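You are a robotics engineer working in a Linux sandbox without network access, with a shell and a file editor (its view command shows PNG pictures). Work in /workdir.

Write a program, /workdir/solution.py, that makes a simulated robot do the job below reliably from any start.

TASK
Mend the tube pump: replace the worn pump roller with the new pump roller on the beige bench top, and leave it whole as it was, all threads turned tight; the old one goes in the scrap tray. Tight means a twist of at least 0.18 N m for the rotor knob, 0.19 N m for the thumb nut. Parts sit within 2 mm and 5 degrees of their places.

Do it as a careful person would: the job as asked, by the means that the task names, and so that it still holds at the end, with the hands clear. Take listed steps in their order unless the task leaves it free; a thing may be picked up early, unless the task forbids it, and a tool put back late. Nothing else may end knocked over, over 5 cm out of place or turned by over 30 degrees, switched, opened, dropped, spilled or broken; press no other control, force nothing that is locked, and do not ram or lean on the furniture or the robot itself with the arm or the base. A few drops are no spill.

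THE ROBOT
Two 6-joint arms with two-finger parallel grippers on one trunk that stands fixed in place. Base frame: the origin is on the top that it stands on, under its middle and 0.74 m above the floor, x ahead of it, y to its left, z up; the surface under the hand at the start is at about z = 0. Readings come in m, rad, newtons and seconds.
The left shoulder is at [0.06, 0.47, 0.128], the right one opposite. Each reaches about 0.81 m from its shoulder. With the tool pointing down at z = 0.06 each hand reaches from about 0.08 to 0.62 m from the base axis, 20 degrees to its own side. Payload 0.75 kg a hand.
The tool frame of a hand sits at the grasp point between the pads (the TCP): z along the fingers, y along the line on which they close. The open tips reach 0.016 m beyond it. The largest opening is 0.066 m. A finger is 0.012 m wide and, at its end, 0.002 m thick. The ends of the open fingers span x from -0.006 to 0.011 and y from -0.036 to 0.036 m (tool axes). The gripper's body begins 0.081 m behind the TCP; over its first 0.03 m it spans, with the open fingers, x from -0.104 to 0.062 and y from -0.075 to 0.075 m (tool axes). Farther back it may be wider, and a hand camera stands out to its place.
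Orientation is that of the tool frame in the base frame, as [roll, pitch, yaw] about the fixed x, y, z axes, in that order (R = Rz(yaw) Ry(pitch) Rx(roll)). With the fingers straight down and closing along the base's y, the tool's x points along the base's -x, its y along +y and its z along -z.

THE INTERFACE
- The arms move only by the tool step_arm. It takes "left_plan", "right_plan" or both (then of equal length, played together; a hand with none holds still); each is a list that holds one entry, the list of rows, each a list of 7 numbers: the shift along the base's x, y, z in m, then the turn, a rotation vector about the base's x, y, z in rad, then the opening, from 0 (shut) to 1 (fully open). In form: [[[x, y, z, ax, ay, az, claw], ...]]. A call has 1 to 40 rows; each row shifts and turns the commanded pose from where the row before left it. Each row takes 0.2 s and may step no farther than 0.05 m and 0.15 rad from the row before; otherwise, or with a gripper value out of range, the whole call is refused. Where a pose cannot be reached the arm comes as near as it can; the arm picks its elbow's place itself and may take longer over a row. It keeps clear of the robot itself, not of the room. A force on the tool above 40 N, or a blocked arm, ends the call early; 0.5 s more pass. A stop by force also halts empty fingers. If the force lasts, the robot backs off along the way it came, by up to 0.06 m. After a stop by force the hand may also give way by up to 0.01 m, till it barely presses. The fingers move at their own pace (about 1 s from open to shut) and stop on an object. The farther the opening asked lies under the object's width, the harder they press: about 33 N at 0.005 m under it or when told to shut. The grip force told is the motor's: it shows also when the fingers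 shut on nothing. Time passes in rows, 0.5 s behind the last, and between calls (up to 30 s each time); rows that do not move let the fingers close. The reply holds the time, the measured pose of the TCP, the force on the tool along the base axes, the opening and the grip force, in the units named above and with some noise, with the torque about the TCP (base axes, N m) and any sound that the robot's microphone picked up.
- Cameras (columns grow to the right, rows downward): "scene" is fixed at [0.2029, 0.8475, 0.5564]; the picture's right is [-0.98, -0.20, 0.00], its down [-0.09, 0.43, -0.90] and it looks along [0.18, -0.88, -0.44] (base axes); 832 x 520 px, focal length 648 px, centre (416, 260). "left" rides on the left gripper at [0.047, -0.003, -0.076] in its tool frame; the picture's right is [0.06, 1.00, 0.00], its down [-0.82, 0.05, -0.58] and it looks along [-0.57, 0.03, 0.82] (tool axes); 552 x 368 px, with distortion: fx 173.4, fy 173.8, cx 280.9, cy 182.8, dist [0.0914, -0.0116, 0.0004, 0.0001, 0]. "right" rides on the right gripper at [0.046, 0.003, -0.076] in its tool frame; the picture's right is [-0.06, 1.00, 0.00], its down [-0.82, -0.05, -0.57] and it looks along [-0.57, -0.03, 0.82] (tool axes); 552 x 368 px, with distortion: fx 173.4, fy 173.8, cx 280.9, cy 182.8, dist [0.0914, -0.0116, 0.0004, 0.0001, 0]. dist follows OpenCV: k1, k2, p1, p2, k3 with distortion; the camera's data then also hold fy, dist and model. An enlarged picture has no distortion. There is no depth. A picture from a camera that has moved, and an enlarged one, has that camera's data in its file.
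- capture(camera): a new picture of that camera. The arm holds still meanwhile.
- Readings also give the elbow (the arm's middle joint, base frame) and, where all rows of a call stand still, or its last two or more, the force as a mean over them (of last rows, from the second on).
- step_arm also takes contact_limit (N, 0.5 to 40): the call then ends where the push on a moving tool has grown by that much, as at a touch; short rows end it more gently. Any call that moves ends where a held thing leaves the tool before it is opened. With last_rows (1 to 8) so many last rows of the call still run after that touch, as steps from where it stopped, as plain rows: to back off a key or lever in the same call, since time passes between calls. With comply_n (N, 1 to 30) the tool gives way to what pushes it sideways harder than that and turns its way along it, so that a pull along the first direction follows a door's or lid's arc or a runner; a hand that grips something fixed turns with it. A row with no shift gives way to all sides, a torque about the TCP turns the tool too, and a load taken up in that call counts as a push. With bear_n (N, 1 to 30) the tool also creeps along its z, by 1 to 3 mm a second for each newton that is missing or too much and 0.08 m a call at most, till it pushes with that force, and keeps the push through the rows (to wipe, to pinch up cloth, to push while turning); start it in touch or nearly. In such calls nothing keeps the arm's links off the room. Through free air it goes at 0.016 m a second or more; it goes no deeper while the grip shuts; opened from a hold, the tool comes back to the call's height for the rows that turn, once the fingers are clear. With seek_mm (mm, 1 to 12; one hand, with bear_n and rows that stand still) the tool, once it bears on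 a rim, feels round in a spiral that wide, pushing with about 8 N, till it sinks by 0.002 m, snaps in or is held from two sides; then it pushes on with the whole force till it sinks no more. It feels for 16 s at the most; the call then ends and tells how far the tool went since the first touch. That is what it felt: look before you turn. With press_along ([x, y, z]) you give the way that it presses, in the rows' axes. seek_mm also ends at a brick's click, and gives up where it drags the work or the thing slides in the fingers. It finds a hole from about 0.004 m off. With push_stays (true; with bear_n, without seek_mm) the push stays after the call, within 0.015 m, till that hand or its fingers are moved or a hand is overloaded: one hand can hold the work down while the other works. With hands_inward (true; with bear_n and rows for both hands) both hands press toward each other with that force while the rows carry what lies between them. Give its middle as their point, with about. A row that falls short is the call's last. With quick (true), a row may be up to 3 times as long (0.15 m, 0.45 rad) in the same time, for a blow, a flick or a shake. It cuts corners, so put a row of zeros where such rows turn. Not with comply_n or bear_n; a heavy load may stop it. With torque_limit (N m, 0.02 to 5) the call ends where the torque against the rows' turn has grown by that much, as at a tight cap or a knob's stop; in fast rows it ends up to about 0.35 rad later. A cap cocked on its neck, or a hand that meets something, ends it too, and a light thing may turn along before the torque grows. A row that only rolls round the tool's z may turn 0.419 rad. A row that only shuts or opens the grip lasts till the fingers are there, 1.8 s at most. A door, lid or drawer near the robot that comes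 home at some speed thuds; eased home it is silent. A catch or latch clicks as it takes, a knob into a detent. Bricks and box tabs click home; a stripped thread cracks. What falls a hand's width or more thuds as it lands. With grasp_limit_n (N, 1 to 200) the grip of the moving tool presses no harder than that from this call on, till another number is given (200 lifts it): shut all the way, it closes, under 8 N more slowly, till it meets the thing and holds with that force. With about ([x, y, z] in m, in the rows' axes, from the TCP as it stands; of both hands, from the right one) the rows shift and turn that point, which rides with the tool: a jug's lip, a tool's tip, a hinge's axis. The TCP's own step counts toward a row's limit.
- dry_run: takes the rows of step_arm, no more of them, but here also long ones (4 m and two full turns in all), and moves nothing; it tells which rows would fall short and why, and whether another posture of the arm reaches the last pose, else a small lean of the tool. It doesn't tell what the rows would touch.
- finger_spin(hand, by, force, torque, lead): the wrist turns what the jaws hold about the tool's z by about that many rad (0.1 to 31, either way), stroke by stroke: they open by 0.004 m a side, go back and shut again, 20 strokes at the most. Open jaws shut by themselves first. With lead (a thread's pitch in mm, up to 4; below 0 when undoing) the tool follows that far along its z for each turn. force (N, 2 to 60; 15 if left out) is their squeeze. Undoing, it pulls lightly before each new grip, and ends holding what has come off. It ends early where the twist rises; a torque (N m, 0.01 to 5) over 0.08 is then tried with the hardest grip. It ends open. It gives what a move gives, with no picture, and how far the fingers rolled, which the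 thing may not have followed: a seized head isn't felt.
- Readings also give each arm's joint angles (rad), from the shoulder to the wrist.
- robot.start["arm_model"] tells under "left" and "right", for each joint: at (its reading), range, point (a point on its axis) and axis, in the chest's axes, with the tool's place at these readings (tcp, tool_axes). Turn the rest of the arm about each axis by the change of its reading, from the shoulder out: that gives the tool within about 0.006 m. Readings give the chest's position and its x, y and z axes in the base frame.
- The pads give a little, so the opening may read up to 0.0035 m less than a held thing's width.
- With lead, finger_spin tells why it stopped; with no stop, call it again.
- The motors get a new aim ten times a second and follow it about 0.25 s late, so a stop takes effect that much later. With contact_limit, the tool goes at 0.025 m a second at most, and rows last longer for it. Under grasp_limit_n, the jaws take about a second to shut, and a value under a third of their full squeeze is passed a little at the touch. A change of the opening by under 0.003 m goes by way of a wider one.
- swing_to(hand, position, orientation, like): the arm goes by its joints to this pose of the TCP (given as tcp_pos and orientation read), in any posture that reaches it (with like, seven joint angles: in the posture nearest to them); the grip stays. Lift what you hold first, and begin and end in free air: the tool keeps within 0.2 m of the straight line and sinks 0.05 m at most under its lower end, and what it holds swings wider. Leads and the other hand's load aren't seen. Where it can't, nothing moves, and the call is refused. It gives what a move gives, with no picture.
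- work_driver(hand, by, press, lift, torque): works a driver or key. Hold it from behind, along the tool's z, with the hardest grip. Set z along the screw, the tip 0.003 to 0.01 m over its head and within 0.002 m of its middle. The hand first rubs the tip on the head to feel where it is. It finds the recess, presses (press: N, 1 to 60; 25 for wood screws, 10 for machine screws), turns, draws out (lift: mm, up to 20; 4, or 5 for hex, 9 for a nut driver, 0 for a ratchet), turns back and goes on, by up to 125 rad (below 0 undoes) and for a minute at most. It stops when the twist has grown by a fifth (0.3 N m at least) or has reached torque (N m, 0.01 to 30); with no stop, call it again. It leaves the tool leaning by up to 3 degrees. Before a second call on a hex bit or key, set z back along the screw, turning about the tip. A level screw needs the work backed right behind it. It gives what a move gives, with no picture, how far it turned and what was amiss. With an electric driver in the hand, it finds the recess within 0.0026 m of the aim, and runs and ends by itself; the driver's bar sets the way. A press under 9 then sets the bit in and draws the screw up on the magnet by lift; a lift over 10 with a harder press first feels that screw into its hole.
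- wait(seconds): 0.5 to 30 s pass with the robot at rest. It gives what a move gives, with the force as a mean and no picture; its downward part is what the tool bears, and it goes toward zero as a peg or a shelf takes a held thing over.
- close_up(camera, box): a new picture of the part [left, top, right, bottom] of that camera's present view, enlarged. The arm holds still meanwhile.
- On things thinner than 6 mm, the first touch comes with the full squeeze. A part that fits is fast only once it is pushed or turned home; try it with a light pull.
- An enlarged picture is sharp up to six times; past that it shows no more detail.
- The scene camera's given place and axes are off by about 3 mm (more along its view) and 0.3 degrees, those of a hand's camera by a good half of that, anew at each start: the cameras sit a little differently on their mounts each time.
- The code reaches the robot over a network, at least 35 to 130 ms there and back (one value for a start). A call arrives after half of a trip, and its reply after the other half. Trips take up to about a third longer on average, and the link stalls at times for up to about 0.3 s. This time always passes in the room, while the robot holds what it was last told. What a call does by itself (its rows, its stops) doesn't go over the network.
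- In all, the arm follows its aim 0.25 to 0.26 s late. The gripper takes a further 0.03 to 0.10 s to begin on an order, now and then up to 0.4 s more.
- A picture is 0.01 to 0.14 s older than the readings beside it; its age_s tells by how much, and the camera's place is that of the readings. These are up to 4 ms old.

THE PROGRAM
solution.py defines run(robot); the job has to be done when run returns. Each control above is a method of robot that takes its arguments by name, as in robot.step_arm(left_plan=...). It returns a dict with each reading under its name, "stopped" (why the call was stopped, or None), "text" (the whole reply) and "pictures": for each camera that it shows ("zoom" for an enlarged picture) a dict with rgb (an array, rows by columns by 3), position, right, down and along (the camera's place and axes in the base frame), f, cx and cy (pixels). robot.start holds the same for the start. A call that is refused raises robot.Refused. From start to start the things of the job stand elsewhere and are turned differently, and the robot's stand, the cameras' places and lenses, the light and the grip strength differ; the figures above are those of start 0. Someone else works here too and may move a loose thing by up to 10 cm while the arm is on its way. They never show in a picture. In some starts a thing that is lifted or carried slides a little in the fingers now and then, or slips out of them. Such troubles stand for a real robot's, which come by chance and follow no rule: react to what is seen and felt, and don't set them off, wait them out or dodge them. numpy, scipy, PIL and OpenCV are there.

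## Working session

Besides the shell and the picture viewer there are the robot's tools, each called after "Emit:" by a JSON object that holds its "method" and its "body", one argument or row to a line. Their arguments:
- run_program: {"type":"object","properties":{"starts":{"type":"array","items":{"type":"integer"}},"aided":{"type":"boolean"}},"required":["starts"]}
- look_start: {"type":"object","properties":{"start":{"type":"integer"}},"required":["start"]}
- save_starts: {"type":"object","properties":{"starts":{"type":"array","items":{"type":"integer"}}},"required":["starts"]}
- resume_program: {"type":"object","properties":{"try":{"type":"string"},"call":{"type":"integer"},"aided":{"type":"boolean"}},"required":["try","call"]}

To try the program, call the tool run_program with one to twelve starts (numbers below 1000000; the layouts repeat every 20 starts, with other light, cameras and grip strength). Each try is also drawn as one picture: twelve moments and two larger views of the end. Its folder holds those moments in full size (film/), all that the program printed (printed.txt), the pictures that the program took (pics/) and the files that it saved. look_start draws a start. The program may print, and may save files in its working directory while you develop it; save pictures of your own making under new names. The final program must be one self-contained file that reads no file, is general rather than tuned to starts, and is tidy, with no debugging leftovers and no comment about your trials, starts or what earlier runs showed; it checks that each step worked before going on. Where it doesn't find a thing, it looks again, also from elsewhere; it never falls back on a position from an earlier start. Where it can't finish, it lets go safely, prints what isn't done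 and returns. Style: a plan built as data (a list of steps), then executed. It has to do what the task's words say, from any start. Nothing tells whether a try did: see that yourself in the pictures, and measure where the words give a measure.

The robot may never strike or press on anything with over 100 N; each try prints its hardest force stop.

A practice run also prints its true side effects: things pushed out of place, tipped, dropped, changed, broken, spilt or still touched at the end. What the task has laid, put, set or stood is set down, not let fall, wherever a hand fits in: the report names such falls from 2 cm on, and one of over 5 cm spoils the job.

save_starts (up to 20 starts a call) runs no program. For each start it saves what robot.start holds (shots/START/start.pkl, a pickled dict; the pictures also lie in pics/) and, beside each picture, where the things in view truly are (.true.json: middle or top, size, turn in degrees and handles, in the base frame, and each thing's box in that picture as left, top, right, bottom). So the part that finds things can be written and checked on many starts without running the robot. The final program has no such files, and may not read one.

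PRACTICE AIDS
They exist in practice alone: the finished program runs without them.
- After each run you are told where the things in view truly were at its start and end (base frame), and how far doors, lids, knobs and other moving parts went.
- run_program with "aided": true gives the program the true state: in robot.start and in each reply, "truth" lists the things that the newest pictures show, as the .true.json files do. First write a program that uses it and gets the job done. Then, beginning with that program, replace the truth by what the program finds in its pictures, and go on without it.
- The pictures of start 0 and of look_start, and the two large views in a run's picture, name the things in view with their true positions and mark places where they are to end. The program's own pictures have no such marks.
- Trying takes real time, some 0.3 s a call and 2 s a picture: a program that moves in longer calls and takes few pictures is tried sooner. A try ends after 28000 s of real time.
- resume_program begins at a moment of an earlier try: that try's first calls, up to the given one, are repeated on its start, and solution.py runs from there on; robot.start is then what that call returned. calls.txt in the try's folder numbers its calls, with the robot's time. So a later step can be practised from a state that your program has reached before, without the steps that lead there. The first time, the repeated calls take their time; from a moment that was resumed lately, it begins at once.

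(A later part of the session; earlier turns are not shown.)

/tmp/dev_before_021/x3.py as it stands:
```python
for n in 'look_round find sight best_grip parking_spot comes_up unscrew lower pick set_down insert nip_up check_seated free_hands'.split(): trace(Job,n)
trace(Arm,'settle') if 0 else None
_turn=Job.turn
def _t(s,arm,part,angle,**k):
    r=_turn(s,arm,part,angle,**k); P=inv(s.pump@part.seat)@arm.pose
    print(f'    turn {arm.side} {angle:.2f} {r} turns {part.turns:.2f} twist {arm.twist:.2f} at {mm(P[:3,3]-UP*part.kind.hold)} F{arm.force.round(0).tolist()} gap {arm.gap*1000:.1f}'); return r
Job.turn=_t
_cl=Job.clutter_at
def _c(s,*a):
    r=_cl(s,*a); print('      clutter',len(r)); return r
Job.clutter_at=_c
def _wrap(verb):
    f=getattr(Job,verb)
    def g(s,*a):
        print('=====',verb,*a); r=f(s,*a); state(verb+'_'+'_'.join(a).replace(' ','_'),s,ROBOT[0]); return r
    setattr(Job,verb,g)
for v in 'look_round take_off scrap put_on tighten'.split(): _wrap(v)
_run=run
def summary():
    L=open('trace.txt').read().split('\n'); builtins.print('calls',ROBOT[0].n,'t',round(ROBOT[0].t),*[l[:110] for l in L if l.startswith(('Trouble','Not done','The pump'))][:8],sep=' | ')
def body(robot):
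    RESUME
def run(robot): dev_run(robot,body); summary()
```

```bash
cd /workdir; cat dev/p3_arm.py dev/p4_bench.py
```

```text
# ---------------------------------------------------------------- the arms

JOINTS = [0, 1, 3, 4, 5, 6]   # the joints that move, among those that are read
WIDEST = 0.066                # the largest opening of the fingers
WRIST = 0.2                   # from the wrist to the tool
REACH = 0.598                 # from the shoulder to the wrist, at most
FULL_STROKE = 2.85            # how far the last joint is rolled, either way

# Sections through a hand: the tool's z, from x, to x, and the finger's thickness or the housing's half width.
FINGER_SECTIONS = [(0.016, -0.002, 0.008, 0.002), (0.007, -0.005, 0.009, 0.007), (-0.002, -0.008, 0.011, 0.012),
                   (-0.02, -0.015, 0.016, 0.022), (-0.04, -0.025, 0.025, 0.028), (-0.06, -0.025, 0.025, 0.03)]
HOUSING_SECTIONS = [(-0.077, -0.03, 0.03, 0.075), (-0.07, 0.03, 0.068, 0.022), (-0.098, -0.115, -0.03, 0.026),
                    (-0.118, -0.12, -0.1, 0.026), (-0.14, -0.125, -0.1, 0.026)]


def hand_points(gap):
    """Points on the underside of a hand (fingers, rail, camera, rear housing and wrist), in the tool's frame."""
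    points = []
    for z, low, high, thick in FINGER_SECTIONS:
        across = gap / 2 + np.linspace(0, thick, 4)
        points += [(x, side * y, z) for x in (low, high) for y in across for side in (-1, 1)]
    for z, low, high, half in HOUSING_SECTIONS:
        across = np.linspace(-half, half, int(half / 0.005))
        points += [(x, y, z) for x in np.arange(low, high + 0.003, 0.0095) for y in across]
    return np.vstack([points] + [ring(0.05, z, count=12) for z in (-0.13, -0.17, -0.21, -0.25)])


def camera_of(picture):
    pose = frame(picture["position"])
    pose[:3, :3] = Rotation.from_matrix(np.array([picture[k] for k in ("right", "down", "along")]).T).as_matrix()
    return pose


class Arm:
    """One arm with its camera. Poses are true ones: the readings, corrected by what the camera saw."""

    def __init__(self, robot, readings, side):
        self.robot, self.readings, self.side = robot, readings, side
        model, chest = robot.start["arm_model"][side], np.array(robot.start["chest position"])
        self.rest, self.limits = np.array(model["at"])[JOINTS], np.array(model["range"])[JOINTS]
        self.axes = np.array(model["axis"])[JOINTS]
        self.axes /= norm(self.axes, axis=1, keepdims=True)
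        self.pivots = np.array(model["point"])[JOINTS] + chest
        self.rest_pose = frame(np.array(model["tcp"]) + chest)
        self.rest_pose[:3, :3] = Rotation.from_matrix(np.array(model["tool_axes"]).T).as_matrix()
        self.shoulder = self.pivots[1]
        self.lens = {k: v for k, v in robot.start["pictures"][side].items() if k != "rgb"}
        self.size = robot.start["pictures"][side]["rgb"].shape[1::-1]
        self.given_mount = inv(self.read_pose) @ camera_of(self.lens)
        self.mount, self.trued = self.given_mount, False
        self.offsets = np.zeros(6)
        self.gains = np.ones(3)
        self.claw = 1.0
        self.roll_axis, self.anchored = -UP, False
        self.dead_ends = []   # poses of the tool that have led nowhere
        self.winding = np.sign(self.axes[5] @ self.rest_pose[:3, 2])
        self.sign = np.sign(self.shoulder[1])
        self.home = pointing_down((0.15, self.sign * 0.35, 0.32))

    # -- readings and kinematics

    def reading(self, name):
        return np.array(self.readings[f"{self.side}_{name}"])

    @property
    def joints(self):
        return self.reading("joint angles")[JOINTS]

    @property
    def wound(self):
        """The angle of the last joint, counted the way that drives a thread in."""
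        return self.winding * self.joints[5]

    @property
    def gap(self):
        return float(self.reading("finger_gap"))

    @property
    def force(self):
        return self.reading("ft_force")

    @property
    def twist(self):
        """The torque with which the hand drives a thread in."""
        return -float(self.reading("torque") @ self.read_pose[:3, 2])

    @property
    def read_pose(self):
        pose = frame(self.reading("tcp_pos"))
        pose[:3, :3] = Rotation.from_euler("xyz", self.reading("orientation")).as_matrix()
        return pose

    @property
    def pose(self):
        return self.correction(self.joints, self.offsets) @ self.read_pose

    def correction(self, joints, offsets):
        return self.forward(joints + offsets)[0] @ inv(self.forward(joints)[0])

    def forward(self, joints):
        """Tool pose and Jacobian at these joint angles."""
        carried, axes, pivots = np.eye(4), [], []
        for axis, pivot, angle in zip(self.axes, self.pivots, joints - self.rest):
            axes.append(carried[:3, :3] @ axis)
            pivots.append(apply(carried, pivot))
            turn = frame(turn=axis * angle)
            turn[:3, 3] = pivot - turn[:3, :3] @ pivot
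            carried = carried @ turn
        pose = carried @ self.rest_pose
        return pose, np.c_[np.cross(axes, pose[:3, 3] - np.array(pivots)), axes].T

    def solve(self, pose):
        """Joint readings at which the tool truly has this pose, or None. The last joint's limits are not heeded."""
        joints = self.rest.copy()
        for _ in range(40 if self.stretch(pose) < REACH + 0.004 else 0):
            now, jacobian = self.forward(joints)
            error = np.concatenate(between(now, pose))
            if norm(error) < 2e-5:
                joints = wrapped(joints - self.offsets)
                inside = (joints > self.limits[:, 0] + 0.08) & (joints < self.limits[:, 1] - 0.08)
                return joints if inside[:5].all() else None
            step = jacobian.T @ np.linalg.solve(jacobian @ jacobian.T + 1e-5 * np.eye(6), error)
            joints += step / max(1, abs(step).max() / 0.5)
        return None

    def stretch(self, pose):
        return norm(apply(pose, (0, 0, -WRIST)) - self.shoulder)

    def within_reach(self, pose, point=(0, 0, 0)):
        """The pose, leant about `point` of the tool toward the shoulder as far as the arm needs to reach it."""
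        pivot, leant = frame(apply(pose, point)), pose
        for _ in range(150):
            if self.stretch(leant) < REACH and self.solve(leant) is not None:
                return leant
            hinge = np.cross(self.shoulder - leant[:3, 3], leant[:3, 2])
            leant = pivot @ frame(turn=0.005 * hinge / norm(hinge)) @ inv(pivot) @ leant
        raise Trouble(f"the {self.side} arm cannot reach {pose[:3, 3].round(3)}")

    # -- moving

    def call(self, control, **arguments):
        reply = getattr(self.robot, control)(**arguments)
        self.readings.update({k: v for k, v in reply.items() if k.startswith(("left_", "right_"))})
        return reply

    def rows(self, shift, turn=(0, 0, 0), pace=0.045):
        count = int(max(1, np.ceil(norm(shift) / pace), np.ceil(norm(turn) / 0.145)))
        return [[*(np.r_[shift, turn] / count).tolist(), self.claw]] * count

    def play(self, rows, **options):
        """Run rows, also those after one that falls short, and keep track of the commanded roll axis.

        False if a twist ended them early.
        """
        for _ in range(len(rows) // 40 + 8):
            reply = self.call("step_arm", **{f"{self.side}_plan": [rows[:40]]}, **options)
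            short = re.search(r"out of reach.*?row (\d+)", reply["text"])
            for row in rows[:40]:
                self.roll_axis = frame(turn=row[3:6])[:3, :3] @ self.roll_axis
            if short or reply["stopped"]:
                self.roll_axis, self.anchored = self.read_pose[:3, 2], False
            if reply["stopped"]:
                if "torque" in reply["stopped"]:
                    return False
                if "left the tool" not in reply["stopped"]:
                    self.dead_ends.append(self.pose)
                raise Trouble(reply["stopped"])
            rows = rows[int(short[1]) if short else 40:]
            if not rows:
                return True
        raise Trouble(f"the {self.side} arm cannot go that way")

    def anchor(self):
        """In free air, command the present pose outright, so that the commanded roll axis is known exactly."""
        if not self.anchored:
            sag = 0.03 * (norm(self.pose[:2, 3] - self.shoulder[:2]) - 0.2)
            pose = self.read_pose @ inv(self.pose) @ self.within_reach(shifted(self.pose, UP * sag))
            with contextlib.suppress(self.robot.Refused):
                self.call("swing_to", hand=self.side, position=pose[:3, 3].tolist(),
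                          orientation=Rotation.from_matrix(pose[:3, :3]).as_euler("xyz").tolist(),
                          like=self.reading("joint angles").tolist())
                self.roll_axis, self.anchored = pose[:3, 2], True

    def roll(self, angle, pace=0.41, rise=0.0, **options):
        """Turn the last joint alone; a positive angle drives a thread in."""
        count = int(max(1, np.ceil(abs(angle) / pace)))
        row = [0, 0, rise / count, *(self.roll_axis * angle / count).tolist(), self.claw]
        return self.play([row] * count, **options)

    def roll_to(self, wound, **options):
        return self.roll(wound - self.wound, **options)

    def nudge(self, shift, turn=(0, 0, 0), pace=0.02, **options):
        return self.play(self.rows(shift, turn, pace), **options)

    def travel(self, *goals, pace=0.03, **options):
        """Along straight lines through these poses, rolling the way that the wrist allows."""
        route = [self.joints]
        for goal in goals:
            start, end = route[-1], self.solve(self.within_reach(goal))
            if abs(wrapped(end[5] - start[5])) < 0.45:
                end[5] = start[5] + wrapped(end[5] - start[5])
            end[5] = np.clip(end[5], -FULL_STROKE - 0.05, FULL_STROKE + 0.05)
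            origin = self.forward(start + self.offsets)[0]
            shift, turn = between(origin, goal)
            count = int(max(norm(shift) / pace, norm(turn) / 0.135, abs(end - start)[5] / 0.2)) + 1
            for share in np.arange(1, count + 1) / count:
                guess = start + share * (end - start)
                pose = self.forward(guess + self.offsets)[0]
                pose[:3, 3] = origin[:3, 3] + share * shift
                route.append(self.solve(self.within_reach(pose)))
        poses = [self.forward(joints)[0] for joints in route]
        return self.play([row for pair in zip(poses, poses[1:]) for row in self.rows(*between(*pair))], **options)

    def rise(self, height):
        """Go straight up by this much, making up for what the joints swallow."""
        level = self.pose[2, 3] + height
        for _ in range(3):
            if self.pose[2, 3] < level - 0.003:
                self.travel(at_height(self.pose, level), pace=0.01)

    def rock(self):
        """Sway the tool a little along and about each axis, to ease a jam."""
        ways = np.diag([0.003, 0.003, 0, 0.025, 0.025, 0.06])[[0, 1, 3, 4, 5]]
        self.play([[*(sign * way).tolist(), self.claw] for way in ways for sign in (1, 0, -1, -1, 0, 1)])

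    def correction_step(self, pose, point):
        """Shift and turn that bring `point` of the tool to where it is at this pose.

        The last millimetres sideways are made by tipping the wrist, whose steps are finer than the arm's.
        """
        now, pose = self.pose, self.within_reach(pose, point)
        miss, turn = apply(pose, point) - apply(now, point), between(now, pose)[1]
        lever = apply(now, point) - apply(now, (0, 0, -WRIST))
        tip = np.cross(lever, miss * (1, 1, 0)) / (lever @ lever) * (norm(miss[:2]) > 0.00025)
        if norm((turn - tip)[:2]) > 0.022 or now[2, 2] > -0.9:
            return between(now, pose)
        return UP * (miss - np.cross(tip, lever))[2] + np.cross(tip, now[:3, 2] * WRIST), tip + UP * turn[2]

    def settle(self, pose, point=(0, 0, 0), slack=0.0006, slack_z=0.003, slack_yaw=0.05, tries=7):
        """Correct the command until `point` of the tool is where it is at this pose, unless something is in the way.

        The arm rises and sinks in jerks, so its height is corrected only in part, and only where it has to be.
        Returns what is still missing.
        """
        pose, owed = self.within_reach(pose, point), np.zeros(3)
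        for attempt in range(tries + 1):
            now = self.pose
            miss, turn = apply(pose, point) - apply(now, point), between(now, pose)[1]
            level = abs(miss[2]) < slack_z
            if level and norm(miss[:2]) < slack and norm(turn[:2]) < 0.028 and abs(turn[2]) < slack_yaw:
                break
            if norm(owed) > 0.006 and norm(self.force) > 10:
                self.nudge(-owed)
                break
            if attempt < tries:
                shift, turn = self.correction_step(shifted(pose, -UP * miss[2] * (1 if level else 0.3)), point)
                self.nudge(shift, turn)
                owed += shift - between(now, self.pose)[0]
        if norm(miss) > 0.012:
            self.dead_ends.append(pose)
            raise Trouble(f"the {self.side} hand is held up")
        return miss

    def set_gap(self, gap, **options):
        self.claw = float(np.clip(gap / WIDEST, 0, 1))
        return self.nudge((0, 0, 0), **options)

    # -- looking

    def raw_pixels(self, points):
        local = apply(inv(self.pose @ self.mount), points)
        flat = np.clip(local[:, :2] / np.maximum(local[:, 2:], 0.01), -1.6, 1.6)
        square = np.sum(flat ** 2, axis=1, keepdims=True)
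        k1, k2 = self.lens.get("dist", (0, 0))[:2]
        return flat * (1 + k1 * square + k2 * square ** 2) * self.lens["f"] + (self.lens["cx"], self.lens["cy"])

    def shoot(self, points=None, margin=12):
        """A picture enlarged to just hold these points, or of the whole view, with the readings that go with it."""
        size = np.array(self.size)
        low, high = np.zeros(2), size
        if points is not None:
            pixels = np.clip(self.raw_pixels(points), 0, size)
            span = size * np.clip(np.max((np.ptp(pixels, axis=0) + 2 * margin) / size), 1 / 5, 1)
            low = np.clip((pixels.min(0) + pixels.max(0) - span) / 2, 0, size - span)
            high = low + span
        reply = self.call("close_up", camera=self.side, box=[int(round(v)) for v in (*low, *high)])
        return reply["pictures"]["zoom"], self.joints, self.gap

    def develop(self, shot):
        """The view that a shot gives with the present calibration."""
        picture, joints, gap = shot
        read_pose = camera_of(picture) @ inv(self.given_mount)
        tool = self.correction(joints, self.offsets) @ read_pose
        view = View(picture, tool @ self.mount, self.gains)
        view.tool, view.read_pose, view.joints = tool, read_pose, joints
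        for side in (-1, 1):
            view.hide(apply(tool, (np.vstack([FINGER_TIP, FINGER_BACK]) + (0, gap / 2, 0)) * (1, side, 1)))
        return view

    def look(self, points=None, margin=12):
        return self.develop(self.shoot(points, margin))

    def calibrate_colours(self, shots):
        """The colour balance, from the beige of the bench, which takes up most of the ground round the arm's foot."""
        self.gains = np.ones(3)
        ground = np.vstack([ring(radius, 0, 0.15, self.sign * 0.2, 200) for radius in (0.05, 0.1, 0.15)])
        views = [self.develop(shot) for shot in shots]
        near = np.vstack([sample(view.rgb, view.project(ground))[view.shows(view.project(ground))] for view in views])
        self.gains = BENCH_COLOUR / np.median(near, axis=0)
        pixels = np.vstack([view.rgb[:150:3, ::3].reshape(-1, 3) for view in views])
        pixels = pixels[pixels @ self.gains > 0.45 * BENCH_COLOUR.sum()]
        for width in (0.03, 0.02):
            self.gains = BENCH_COLOUR / np.median(pixels[off_beige(pixels * self.gains) < width], axis=0)

    def calibrate_mount(self):
        """The camera's place on the hand, from the fingertips in its picture."""
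        view = self.look(apply(self.pose, [(0.016, -0.045, 0.016), (-0.012, 0.045, 0)]))
        fit = Fit([view], finger_edges(self.gap), view.tool, [0.004] * 3 + [0] * 3, (30, 20, 10, 5, 3), 40)
        if fit.share > 0.6:
            self.mount = inv(fit.pose) @ view.camera


def calibrate_joints(sightings):
    """Set the arms' joint offsets from sightings (arm, view, fit) of the pump, and return its pose."""
    arms, pump = list({arm: None for arm, _, _ in sightings}), sightings[0][2].pose
    usual = np.radians([1, 1, 1, 3, 3, 3])

    def misfit(values):
        errors = [values[3:] / np.tile(usual, len(arms))]
        for arm, view, fit in sightings:
            offsets = values[3:].reshape(-1, 6)[arms.index(arm)]
            camera = arm.correction(view.joints, offsets) @ view.read_pose @ arm.mount
            shift, turn = between(camera, upright(values[0], values[1], 0, values[2]) @ inv(fit.pose) @ view.camera)
            errors += [shift / 0.001, turn / 0.004]
        return np.concatenate(errors)

    values = least_squares(misfit, np.r_[pump[:2, 3], heading(pump), np.zeros(6 * len(arms))], loss="soft_l1").x
    if abs(values[3:]).max() > 0.2:
        raise Trouble("the sightings of the pump do not agree")
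    for arm, offsets in zip(arms, values[3:].reshape(-1, 6)):
        arm.offsets = offsets
    return upright(values[0], values[1], 0, values[2])


# ---------------------------------------------------------------- the pump, the tray and the bench

CELL = 0.004          # the spacing of a grid over the bench
CELLS = np.stack(np.meshgrid(np.arange(-0.12, 0.66, CELL), np.arange(-0.52, 0.52, CELL), indexing="ij"), -1)

# The pump in its own frame: the origin lies on the bench under the rotor, and its front faces along -y.
PLATE = block((-0.064, -0.05, 0.066), (0.064, 0.046, 0.072), 0.002)
CLAMPS = [block((x - 0.0075, -0.048, 0.071), (x + 0.0075, -0.038, 0.089), 0.001) for x in (-0.0315, 0.0315)]
PINS = [(0, -0.0185), (-0.016, 0.00925), (0.016, 0.00925)]
PUMP_PRISMS = [(0, 0, (0.07, 0.065), 0, 0.072), (0, 0, (0, 0), 0.036, 0.085), (0, 0, (0, 0), 0.004, 0.119),
               *[(side * 0.05, 0, (0, 0), 0.006, 0.119) for side in (-1, 1)],
               *[(side * 0.0315, -0.043, (0.0075, 0.005), 0, 0.089) for side in (-1, 1)]]
PUMP_HULL = np.vstack([block((-0.07, -0.065, 0), (0.07, 0.065, 0.072)),
                       block((-0.063, -0.04, 0.1), (0.063, 0.04, 0.112)),
                       block((-0.063, -0.013, 0.1), (0.063, 0.013, 0.156))])

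TRAY_HALF, TRAY_FLOOR, TRAY_RIM = np.array([0.055, 0.04]), 0.004, 0.028


def from_above(view, z):
    """The picture's colours on the bench grid at the level z, and which cells it shows."""
    pixels = view.project(np.dstack([CELLS, np.full(CELLS.shape[:2], z)]))
    return sample(view.rgb, pixels), view.shows(pixels)


def outside(points, pose, half):
    """Signed distance of points from an upright rectangle, seen from above."""
    beyond = abs((points[..., :2] - pose[:2, 3]) @ pose[:2, :2]) - half
    return norm(np.maximum(beyond, 0), axis=-1) + np.minimum(beyond.max(-1), 0)


def clearances(points, prisms):
    """Signed distances of points from each of some upright prisms: pose, half sides, radius of the corners, top."""
    return np.array([np.maximum(outside(points, pose, half) - radius, points[..., 2] - top)
                     for pose, half, radius, top in prisms])


def depth(points, prisms):
    """How deep points lie in the bench or in one of the prisms."""
    return -np.minimum(points[..., 2], clearances(points, prisms).min(0))


def match_rectangle(evidence, half):
    """The upright pose at which a rectangle has most evidence just inside and least just outside."""
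    around = np.stack(np.meshgrid(*[np.arange(-24, 25) * CELL] * 2, indexing="ij"), -1)
    best = (-np.inf, None)
    for yaw in np.radians(np.arange(0, 180, 5)):
        distance = outside(around, upright(0, 0, 0, yaw), half)
        inner, outer = (distance < -0.001) & (distance > -0.014), (distance > 0.002) & (distance < 0.012)
        score = cv2.filter2D(evidence, -1, inner / inner.sum() - outer / outer.sum(), borderType=cv2.BORDER_CONSTANT)
        if score.max() > best[0]:
            best = (score.max(), upright(*CELLS.reshape(-1, 2)[score.argmax()], 0, yaw))
    return best


def pump_edges(view, pose):
    """Edge source for the pump's teal plate and its two white clamps."""
    yield from Silhouette(teal_on_white, PLATE)(view, pose)
    for clamp in CLAMPS:
        yield from Silhouette(white_on_teal, clamp)(view, pose)


def fit_pump(view, guess):
    return Fit([view], pump_edges, guess, [0.003] * 3 + [0.006] * 3, (12, 8, 4, 2), 22)


def find_pump(view):
    """How well the view shows the pump's teal plate, and a fit of the pump each way round."""
    colours, seen = from_above(view, 0.072)
    blue = (colours[..., 2] - colours[..., 1]) / (colours.sum(-1) + 30) > 0.07
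    teal = np.clip(tealness(colours) / 0.08 - 1.0, 0, 1) * ~blue
    match, middle = match_rectangle((teal - 0.5) * seen, (0.064, 0.048))
    fits = [Fit([view], pump_edges, middle @ upright(0, 0, 0, yaw) @ frame((0, 0.002, 0)),
                [0.01] * 3 + [0.05] * 3, (12, 10, 6, 4, 3, 2), 22) for yaw in (0, np.pi)]
    return match, fits


def find_tray(view):
    """How well the view shows the red tray, and its pose."""
    colours, seen = from_above(view, TRAY_RIM - 0.004)
    red = np.clip(redness(colours) / 0.1 - 1.2, 0, 1)
    return match_rectangle((red - 0.5) * seen, TRAY_HALF)


def bare_bench(view):
    """The cells of the bench grid that the view shows to be empty."""
    colours, seen = from_above(view, 0.0)
    return seen & is_beige(colours)
```

```bash
cd /workdir; cat dev/p5_parts.py; cat dev/hook.py dev/x3.py
```

```text
# ---------------------------------------------------------------- the parts

PITCH = 0.001                     # of all three threads
FALLEN = 0.4                      # the tilt from which a part counts as fallen over
FINGERTIPS = (0.003, 0, 0.012)    # the middle of the pads' ends, in the tool's frame
YAWS = np.radians(np.arange(-180, 180, 15))


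@dataclass
class Kind:
    """What a sort of part looks like, and how it is gripped and fitted. Heights count from its foot."""
    colour: object
    edges: object
    prisms: list          # the room it takes up: half length, half width, radius of the corners, top
    hold: float           # the height at which it is gripped
    pad: tuple            # the point of the tool that meets it there
    width: float          # its width between the pads
    stroke: float         # how far it goes down its pins or its thread
    threaded: bool = False
    two_ended: bool = False
    period: float = 0.0   # the turn after which it fits again; 0 if it is round
    play: float = 0.011   # how much wider than it the fingers may open on the pump
    holes: tuple = ()     # holes that tell how it is turned
    capped: bool = False  # whether it is bright and plain on top, with a dark bore only in its foot
    falls: tuple = ()     # how it may lie on the bench when it has fallen over: its tilt and the height of its foot
    steepest: float = np.pi   # the tilt up to which it can be taken up

    @property
    def radius(self):
        return max(np.hypot(x, y) + radius for x, y, radius, _ in self.prisms)

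    @property
    def height(self):
        return max(top for *_, top in self.prisms)

    def middle(self, pose):
        return apply(pose, UP * self.height / 2)

    def bounds(self, pose, margin=0.0):
        return apply(pose, drum(self.radius + margin, 0, self.height))

    def grip(self, yaw, lean=0.0):
        """The tool's pose in the part's frame; with a steep lean, the part is taken by the fingertips."""
        hold = self.hold - 0.003 * (abs(lean) > 2)
        return pointing_down(UP * hold, yaw, lean) @ frame(-np.array(self.pad if abs(lean) < FALLEN else FINGERTIPS))

    def rest(self, held):
        """How it is set down from this pose in the hand: on its foot, or else on its side or its head."""
        quarters = int((np.pi - tilt(held) + 0.6) / (np.pi / 2))
        lying = frame(UP * (0, self.radius, self.height)[quarters], (0, quarters * np.pi / 2, 0))
        return lying @ upright(0, 0, 0, -np.arctan2(held[2, 1], held[2, 0]))

    def guesses(self, view, place, ground, yaw):
        """The poses in which it may stand or lie where the view shows a blob of it."""
        poses = [upright(*place[:2], ground, yaw + turn) for turn in np.unique(np.arange(-4, 5) / 9 * self.period)]
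        for angle, lift in self.falls:
            lying = frame(UP * lift, (0, angle, 0))
            lying[0, 3] = -self.middle(lying)[0]
            x, y, _ = view.on_level(view.project(place), self.middle(lying)[2])
            poses += [upright(x, y, ground, turn) @ lying for turn in (YAWS[::2] if angle < np.pi else [0])]
        return poses

    def fit_resting(self, view, guess):
        """A fit of it as it rests on the bench, free to slide and to turn about the vertical."""
        base = upright(*self.middle(guess)[:2])
        lie, turning = inv(base) @ guess, 0.1 if tilt(guess) > FALLEN else 0.05 * bool(self.period)
        fit = Fit([view], lambda _, pose: self.edges(view, pose @ lie), base,
                  [0.004, 0.004, 0.001, 0.005, 0.005, turning], (25, 12, 6, 3, 2))
        afloat, fit.pose = abs(fit.pose[2, 3]) > 0.0045, self.turned_to_holes(view, fit.pose @ lie)
        if afloat or fit.count < 20 or view.shows(view.project(self.bounds(fit.pose))).mean() < 0.45:
            fit.share = 0.0
        if self.capped and tilt(guess) < FALLEN and self.shows_bore(view, fit.pose):
            fit.share = 0.0
        return fit

    def shows_bore(self, view, pose):
        """Whether its top is seen to be dark in the middle."""
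        def brightness(*radii):
            points = np.vstack([ring(radius, self.height, count=12) for radius in radii])
            return sample(view.rgb, view.project(apply(pose, points))).max(-1)

        return brightness(0.001, 0.002, 0.003, 0.004).min() < 0.65 * np.median(brightness(0.006, 0.008, 0.01))

    def search(self, views, points, obstacles, rivals, rng, count=30000):
        """The pose, near one of these points and turned anyhow, in which the views show it; None if they don't.

        It is not sunk into the obstacles, nor where one of its rivals, the parts that look like it, has its middle.
        """
        evidence = [Evidence(view, self.edges, self.colour) for view in views]
        skin = rng.choice(np.vstack(self.edges.bodies), 16)

        def poses_at(places, turns):
            poses = np.tile(np.eye(4), (len(places), 1, 1))
            poses[:, :3, :3], poses[:, :3, 3] = turns.as_matrix(), places - turns.apply(UP * self.hold)
            return poses

        def score(places, turns, blur):
            poses = poses_at(places, turns)
            depths = depth(skin @ poses[:, :3, :3].swapaxes(1, 2) + poses[:, None, :3, 3], obstacles)
            sunk = np.clip(depths / 0.005 - 1, 0, 1).mean(1)
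            middles = places + turns.apply(UP * (self.height / 2 - self.hold))
            taken = np.any(norm(middles[:, None] - rivals, axis=-1) < 0.014, axis=1)
            barred = taken | (poses[:, 2, 2] < np.cos(self.steepest))
            straight = 0.12 * self.capped * poses[:, 2, 2] ** 30
            return np.mean([one.likeness(poses, blur) for one in evidence], axis=0) + straight - sunk - barred

        votes = np.mean([one.vote(points) for one in evidence], axis=0)
        odds = (votes + 0.05) ** 4 * (depth(points, obstacles) < 0.006)
        angles = rng.uniform((0, np.cos(self.steepest), 0), (2 * np.pi, 1, 2 * np.pi), (count, 3))
        angles[:, 1] = np.arccos(angles[:, 1])
        guesses = rng.choice(points, count, p=odds / odds.sum()), Rotation.from_euler("ZYZ", angles)
        best, place, turn = climb(score, *guesses, 0.004 + self.radius / 8, rng)
        fit = Fit(views, self.edges, poses_at(place[None], turn)[0], [0.003] * 3 + [0.1] * 3, (6, 4, 3, 2))
        if best < 0.5 or fit.share < (0.43 if self.holes else 0.58):
            return None
        if self.capped and abs(fit.pose[2, 2]) > 0.9:
            ways = sorted([fit.pose, fit.pose @ frame(UP * 2 * self.hold, (0, np.pi, 0))], key=tilt)
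            return ways[int(sum(self.shows_bore(view, ways[0]) for view in views) > 1)]
        facing_view = max(views, key=lambda view: apply(inv(fit.pose), view.camera[:3, 3])[2])
        return self.turned_to_holes(facing_view, fit.pose)

    def fit_held(self, view, guess):
        """A fit of it in the fingers, where it may have slid, swung or turned; a small change counts as likelier."""
        def merit(fit):
            return fit.share + 0.03 * (fit is fits[0]) - 0.5 * norm(between(guess, fit.pose)[1][:2])

        freedom = [0.003, 0.003, 0.002, 0.03, 0.03, 0.03 * bool(self.period)]
        fits = [Fit([view], self.edges, guess, freedom, (5, 3, 2))]
        if fits[0].share < 0.8:
            pads = view.tool @ frame(self.pad)
            turns = [(0, swing, 0) for swing in (0, -0.1, 0.1, -0.2, 0.2)]
            turns += [(0, 0, -0.08), (0, 0, 0.08)] * bool(self.period)
            fits += [Fit([view], self.edges, pads @ frame(turn=turn) @ inv(pads) @ guess, freedom, (25, 12, 6, 3, 2))
                     for turn in turns]
        return Fit([view], self.edges, self.turned_to_holes(view, max(fits, key=merit).pose), freedom, (5, 3, 2))

    def turned_to_holes(self, view, pose):
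        """The pose, turned about its axis to where the rims of the holes stand out most."""
        def rims(turned, wider):
            points = np.vstack([ring(radius + wider, top, x, y, 24) for radius, top, x, y in self.holes])
            return view.project(apply(turned, points))

        def contrast(turned):
            inner, outer = rims(turned, -0.0007), rims(turned, 0.0007)
            seen = view.shows(inner) & view.shows(outer)
            steps = norm(sample(view.rgb, inner) - sample(view.rgb, outer), axis=1)
            return np.sum(np.minimum(steps, 25) * seen) / (seen.sum() + 8)

        if not self.holes:
            return pose
        return max((pose @ upright(0, 0, 0, turn) for turn in np.linspace(-0.5, 0.5, 121) * self.period), key=contrast)


GUARD_PLATE = np.vstack([drum(0.011, 0, 0.005, 0, x, y) for x in (-0.051, 0.051) for y in (-0.029, 0.029)])
GUARD_HOLES = [(0.004, 0.005, x, 0) for x in (-0.05, 0.05)]
DISC_HOLES = [(0.0035, 0.005, x, y) for x, y in PINS]
ROLLER_BODY = drum(0.009, 0, 0.022, 0.0005)

NUT = Kind(is_black, Silhouette(dark, drum(0.0065, 0, 0.033, 0.0005), drum(0.01295, 0.032, 0.044, 0.0007)),
           prisms=[(0, 0, 0.013, 0.044)], hold=0.038, pad=(0, 0, 0.002), width=0.0256, stroke=0.007,
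           threaded=True, falls=[(1.375, 0.0064), (np.pi, 0.044)])
KNOB = Kind(is_orange, Silhouette(orange, drum(0.0066, 0, 0.009), drum(0.0139, 0.008, 0.02, 0.0005)),
            prisms=[(0, 0, 0.014, 0.02)], hold=0.014, pad=(0, 0, 0.008), width=0.028, stroke=0.007,
            threaded=True, play=0.02, capped=True, falls=[(0.83, 0.0049), (np.pi / 2, 0.014), (np.pi, 0.02)])
GUARD = Kind(is_tinted, Silhouette(hazy, GUARD_PLATE, holes=GUARD_HOLES),
             prisms=[(0.062, 0.04, 0, 0.005), (0, 0, 0.021, 0.034)], hold=0.018, pad=(0.003, 0, 0.009), width=0.042,
             stroke=0.012, period=np.pi, steepest=1.15)
DISC = Kind(is_black, Silhouette(dark, drum(0.027, 0, 0.005, 0.001), holes=DISC_HOLES),
            prisms=[(0, 0, 0.027, 0.005), (0, 0, 0.011, 0.013)], hold=0.0075, pad=(0.003, 0, 0.0135), width=0.022,
            stroke=0.02, period=2 * np.pi / 3, holes=DISC_HOLES, falls=[(np.pi, 0.013)], steepest=1.15)
DISC_BY_RIM = replace(DISC, hold=0.0055, pad=FINGERTIPS, width=0.054, play=0.012)
ROLLER = Kind(is_white, Silhouette(white, ROLLER_BODY),
              prisms=[(0, 0, 0.009, 0.022)], hold=0.015, pad=FINGERTIPS, width=0.018, stroke=0.027,
              two_ended=True, falls=[(np.pi / 2, 0.009)])
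WORN_ROLLER = replace(ROLLER, colour=is_brown, edges=Silhouette(brown, ROLLER_BODY))


@dataclass(eq=False)
class Part:
    """One of the pump's parts, and what is known of it."""
    name: str
    kind: Kind
    seat: np.ndarray          # its pose on the pump
    place: str = "seat"       # seat, bench, astray (lying on or against something), hand, tray or lost
    pose: np.ndarray = None   # its pose off the pump; in the hand, in the tool's frame
    proud: float = 0.0        # how far it stands above its seat
    dropped: bool = False     # whether it has slipped from the fingers

    @property
    def fallen(self):
        return self.place in ("bench", "astray") and tilt(self.pose) > FALLEN

    @property
    def untidy(self):
        return self.fallen or self.place == "astray"


def blobs(view, kind):
    """Points above the bench at which the view shows a patch of a kind's colour and size."""
    colours = cv2.GaussianBlur(view.rgb, (0, 0), view.focal / 400)
    mask = cv2.morphologyEx(np.uint8(kind.colour(colours) & (view.hidden == 0)), cv2.MORPH_OPEN, np.ones((3, 3)))
    count, labels, stats, middles = cv2.connectedComponentsWithStats(mask)
    places = []
    for label in range(1, count):
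        place = view.on_level(middles[label], 0.9 * kind.prisms[0][-1])
        if norm(place - view.camera[:3, 3]) < 0.6:
            size = stats[label, cv2.CC_STAT_AREA] / max(view.cover(kind.bounds(upright(*place[:2]))).sum(), 1)
            if 0.15 < size < 1.5:
                inner, outer = (cv2.dilate((labels == label).astype(np.uint8), np.ones((k, k))) for k in (7, 15))
                around = colours[(outer > inner) & (view.hidden == 0)]
                if np.sum((off_beige(around) < 0.022) | is_red(around)) > 0.45 * len(around):
                    places.append(place)
    return places

# ======== dev only ========
import pickle, os, time
np.set_printoptions(suppress=True, linewidth=200, precision=4)
CAP=[1500,8000]
class Spy:
    def __init__(s, robot, n=0): s._r=robot; s.start=robot.start; s.Refused=robot.Refused; s.n=n; s.log=[]; s.truth=robot.start.get('truth'); s.t0=time.time()
    def __getattr__(s, name):
        def f(**k):
            if s.n>CAP[0] or time.time()-s.t0>CAP[1]: raise RuntimeError('dev cap')
            t0=time.time(); r=getattr(s._r,name)(**k); s.n+=1; r['wall']=time.time()-t0; s.t=r.get('t',getattr(s,'__dict__').get('t',0))
            if r.get('truth'): s.truth=r['truth']
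            if name=='step_arm' and (extra(r) or r['stopped']): print('   !',s.n,r['stopped'],extra(r))
            s.log.append((s.n,name,k,{a:b for a,b in r.items() if a!='pictures'})); return r
        return f
def mm(v): return np.round(np.array(v)*1000,1).tolist()
def dg(v): return np.round(np.degrees(v),1).tolist()
def show(T): return f'{mm(T[:3,3])} tilt {dg(T[:2,2])} yaw {dg(heading(T))}'
def extra(r): return ' | '.join(l for l in r['text'].split('\n') if not l.startswith(('left_','right_','left joints allow','right joints allow','chest','t:','stops so far')))
def state(name,obj,robot):
    G=globals()
    class P(pickle.Pickler):
        def persistent_id(s,o):
            if o is robot: return 'robot'
            if isinstance(o,Kind): return next(k for k in G if G[k] is o)
            n=getattr(o,'__name__',None)
            if isinstance(n,str) and G.get(n) is o and getattr(o,'__module__','')==__name__: return n
    P(open(f'state_{name}.pkl','wb')).dump((robot.n,obj)); print('STATE',name,'call',robot.n)
def restore(path,robot):
    G=globals()
    class U(pickle.Unpickler):
        def persistent_load(s,i): return robot if i=='robot' else G[i]
    robot.n,obj=U(open(path,'rb')).load(); return obj
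VIEWS=[]; FITS=[]
_shoot=Arm.shoot
def _spy_shoot(self,*a,**k):
    shot=_shoot(self,*a,**k); v=self.develop(shot); shot[0]['index']=len(VIEWS)
    VIEWS.append(dict(side=self.side,camera=v.camera,tool=v.tool,read_pose=v.read_pose,joints=v.joints,gap=self.gap,gains=self.gains.copy(),f=v.focal,centre=v.centre,n=self.robot.n,truth=self.robot.truth,mount=self.mount,offsets=self.offsets.copy(),pic={a:b for a,b in shot[0].items() if a!='rgb'}))
    return shot
Arm.shoot=_spy_shoot
def overlay(v,source,pose,colour,im=None):
    if im is None: im=cv2.resize(np.clip(v.rgb,0,255).astype(np.uint8),None,fx=2,fy=2,interpolation=cv2.INTER_CUBIC)
    for pts,n,r in source(v,pose):
        for p in (v.project(pts) if len(pts) else []): cv2.circle(im,(int(p[0]*2+1),int(p[1]*2+1)),1,colour,-1)
    return im
def load_views(run):
    import glob
    out=[]
    for d,f in zip(pickle.load(open(run+'/views.pkl','rb')),sorted(glob.glob(run+'/pics/*_zoom.png'),key=lambda f:int(os.path.basename(f).split('_')[0]))):
        v=View(dict(rgb=cv2.imread(f)[...,::-1],f=d['f'],cx=d['centre'][0]+.5,cy=d['centre'][1]+.5),d['camera'],d['gains'])
        for k in d:
            if k not in('centre',): setattr(v,k,d[k])
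        for side in (-1,1): v.hide(apply(v.tool,(np.vstack([FINGER_TIP,FINGER_BACK])+(0,d['gap']/2,0))*(1,side,1)))
        v.file=f; v.shot=(dict(d.get('pic',{}),rgb=cv2.imread(f)[...,::-1]),d['joints'],d['gap']); out.append(v)
    return out
def montage(ims,path,cols=3,scale=1):
    ims=[cv2.resize(np.clip(i,0,255).astype(np.uint8),None,fx=scale,fy=scale,interpolation=cv2.INTER_AREA) for i in ims]
    ims+= [ims[0]*0]*(-len(ims)%cols); cv2.imwrite(path,np.vstack([np.hstack(ims[i:i+cols]) for i in range(0,len(ims),cols)])[...,::-1])
TRUE={'left nut':'thumb nut','right nut':'thumb nut','guard':'pump guard','knob':'rotor knob','disc':'rotor disc','worn roller':'worn pump roller','new roller':'pump roller'}
ROBOT=[None]; DEPTH=[0]
def brief(x):
    if isinstance(x,Part): return x.name
    if isinstance(x,Arm): return x.side
    if isinstance(x,np.ndarray): return show(x) if x.shape==(4,4) else str(x)
    if isinstance(x,np.floating): return f'{x:.4f}'
    if isinstance(x,tuple): return ' '.join(brief(i) for i in x)
    if isinstance(x,list): return '..'
    if isinstance(x,float): return f'{x:.4f}'
    return str(x)
def trace(cls,name):
    f=getattr(cls,name)
    def g(self,*a,**k):
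        r=ROBOT[0]; n=r.n if r else 0; out='?'
        try:
            out=f(self,*a,**k); return out
        except Exception as e: out=f'RAISED {type(e).__name__} {e}'; raise
        finally:
            arm=self if isinstance(self,Arm) else next((x for x in a if isinstance(x,Arm)),None)
            if r: print(f'[{n}-{r.n} t{r.__dict__.get("t",0):.0f}] {name}({" ".join(brief(x) for x in a if isinstance(x,(Part,Arm,str)))})',brief(out) if out is not None else '',*([f'F{arm.force.round(0).tolist()} gap {arm.gap*1000:.1f}'] if arm else []))
    setattr(cls,name,g)
_fit=Fit.__init__
def _spy_fit(self,views,source,pose,*a,**k):
    _fit(self,views,source,pose,*a,**k)
    import sys; who=sys._getframe(1).f_code.co_name
    if ROBOT[0] and who not in('find_pump','<listcomp>','<genexpr>') and VIEWS:
        d=inv(pose)@self.pose; i=len(VIEWS)-1; VIEWS[-1].setdefault('fits',[]).append((who,pose,self.pose))
        print(f'      v{i} {who} {self.share:.2f}/{self.count} moved {mm(d[:3,3]+d[:3,2]*.11*(who=="fit_pump")-UP*.11*(who=="fit_pump"))} {dg(between(np.eye(4),d)[1])}')
Fit.__init__=_spy_fit

import builtins,traceback
def dev_run(robot,body):
    robot=Spy(robot); ROBOT[0]=robot; out=open('trace.txt','w',buffering=1)
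    globals()['print']=lambda *a,**k: builtins.print(*a,**k,file=out)
    try: body(robot)
    except Exception: t=traceback.format_exc(); out.write(t); builtins.print(t[-400:])
    finally: pickle.dump(robot.log,open('log.pkl','wb')); pickle.dump(VIEWS,open('views.pkl','wb'))
for n in 'look_round find sight best_grip parking_spot comes_up unscrew lower touch_down pick set_down insert nip_up is_home stand_up free_hands true_up search close_in tip_over'.split(): trace(Job,n)
for n in ('anchor','rock'): trace(Arm,n) if n=='rock' else None
_turn=Job.turn
def _t(s,arm,part,angle,**k):
    r=_turn(s,arm,part,angle,**k); P=inv(s.pump@part.seat)@arm.pose
    print(f'    turn {arm.side} {angle:.2f} {r} turns {part.proud*1000:.2f} twist {arm.twist:.2f} at {mm(P[:3,3]-UP*part.kind.hold)} F{arm.force.round(0).tolist()} gap {arm.gap*1000:.1f}'); return r
Job.turn=_t
_tu=Job.true_up
def _u(s,arm,part):
    m=arm.mount; _tu(s,arm,part); print('      mount moved',mm((arm.mount-m)[:3,3]))
Job.true_up=_u
_cl=Job.clutter_at
def _c(s,*a):
    r=_cl(s,*a); print('      clutter',len(r)); return r
Job.clutter_at=_c
_climb=climb
def climb(*a,**k):
    r=_climb(*a,**k); print('      climb',round(r[0],2),mm(r[1])); return r
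_vo=Job.views_of
def _vo2(s,place):
    n=len(VIEWS); vs=_vo(s,place)
    for k,v in enumerate(vs): VIEWS[n+k]['camera']=v.camera; VIEWS[n+k]['search']=(place,s.pump.copy(),[(p.name,p.place,s.pose_of(p)) for p in s.parts.values()])
    return vs
Job.views_of=_vo2
_se=Job.search
def _se2(s,part,place):
    r=_se(s,part,place); p=s.pose_of(part); print('SEARCHED',part.name,'views',len(VIEWS),r,part.place,mm(apply(inv(s.pump),part.kind.middle(p))),dg(tilt(p))); return r
Job.search=_se2
def _wrap(verb):
    f=getattr(Job,verb)
    def g(s,*a):
        print('=====',verb,*a); r=f(s,*a); state(verb+'_'+'_'.join(a).replace(' ','_'),s,ROBOT[0]); return r
    setattr(Job,verb,g)
for v in 'look_round take_off scrap put_on tighten'.split(): _wrap(v)
_run=run
def summary():
    L=open('trace.txt').read().split('\n'); builtins.print('calls',ROBOT[0].n,'t',round(ROBOT[0].t),*[l[:110] for l in L if l.startswith(('Trouble','Not done','The pump'))][:8],sep=' | ')
def body(robot):
    RESUME
def run(robot): dev_run(robot,body); summary()
```

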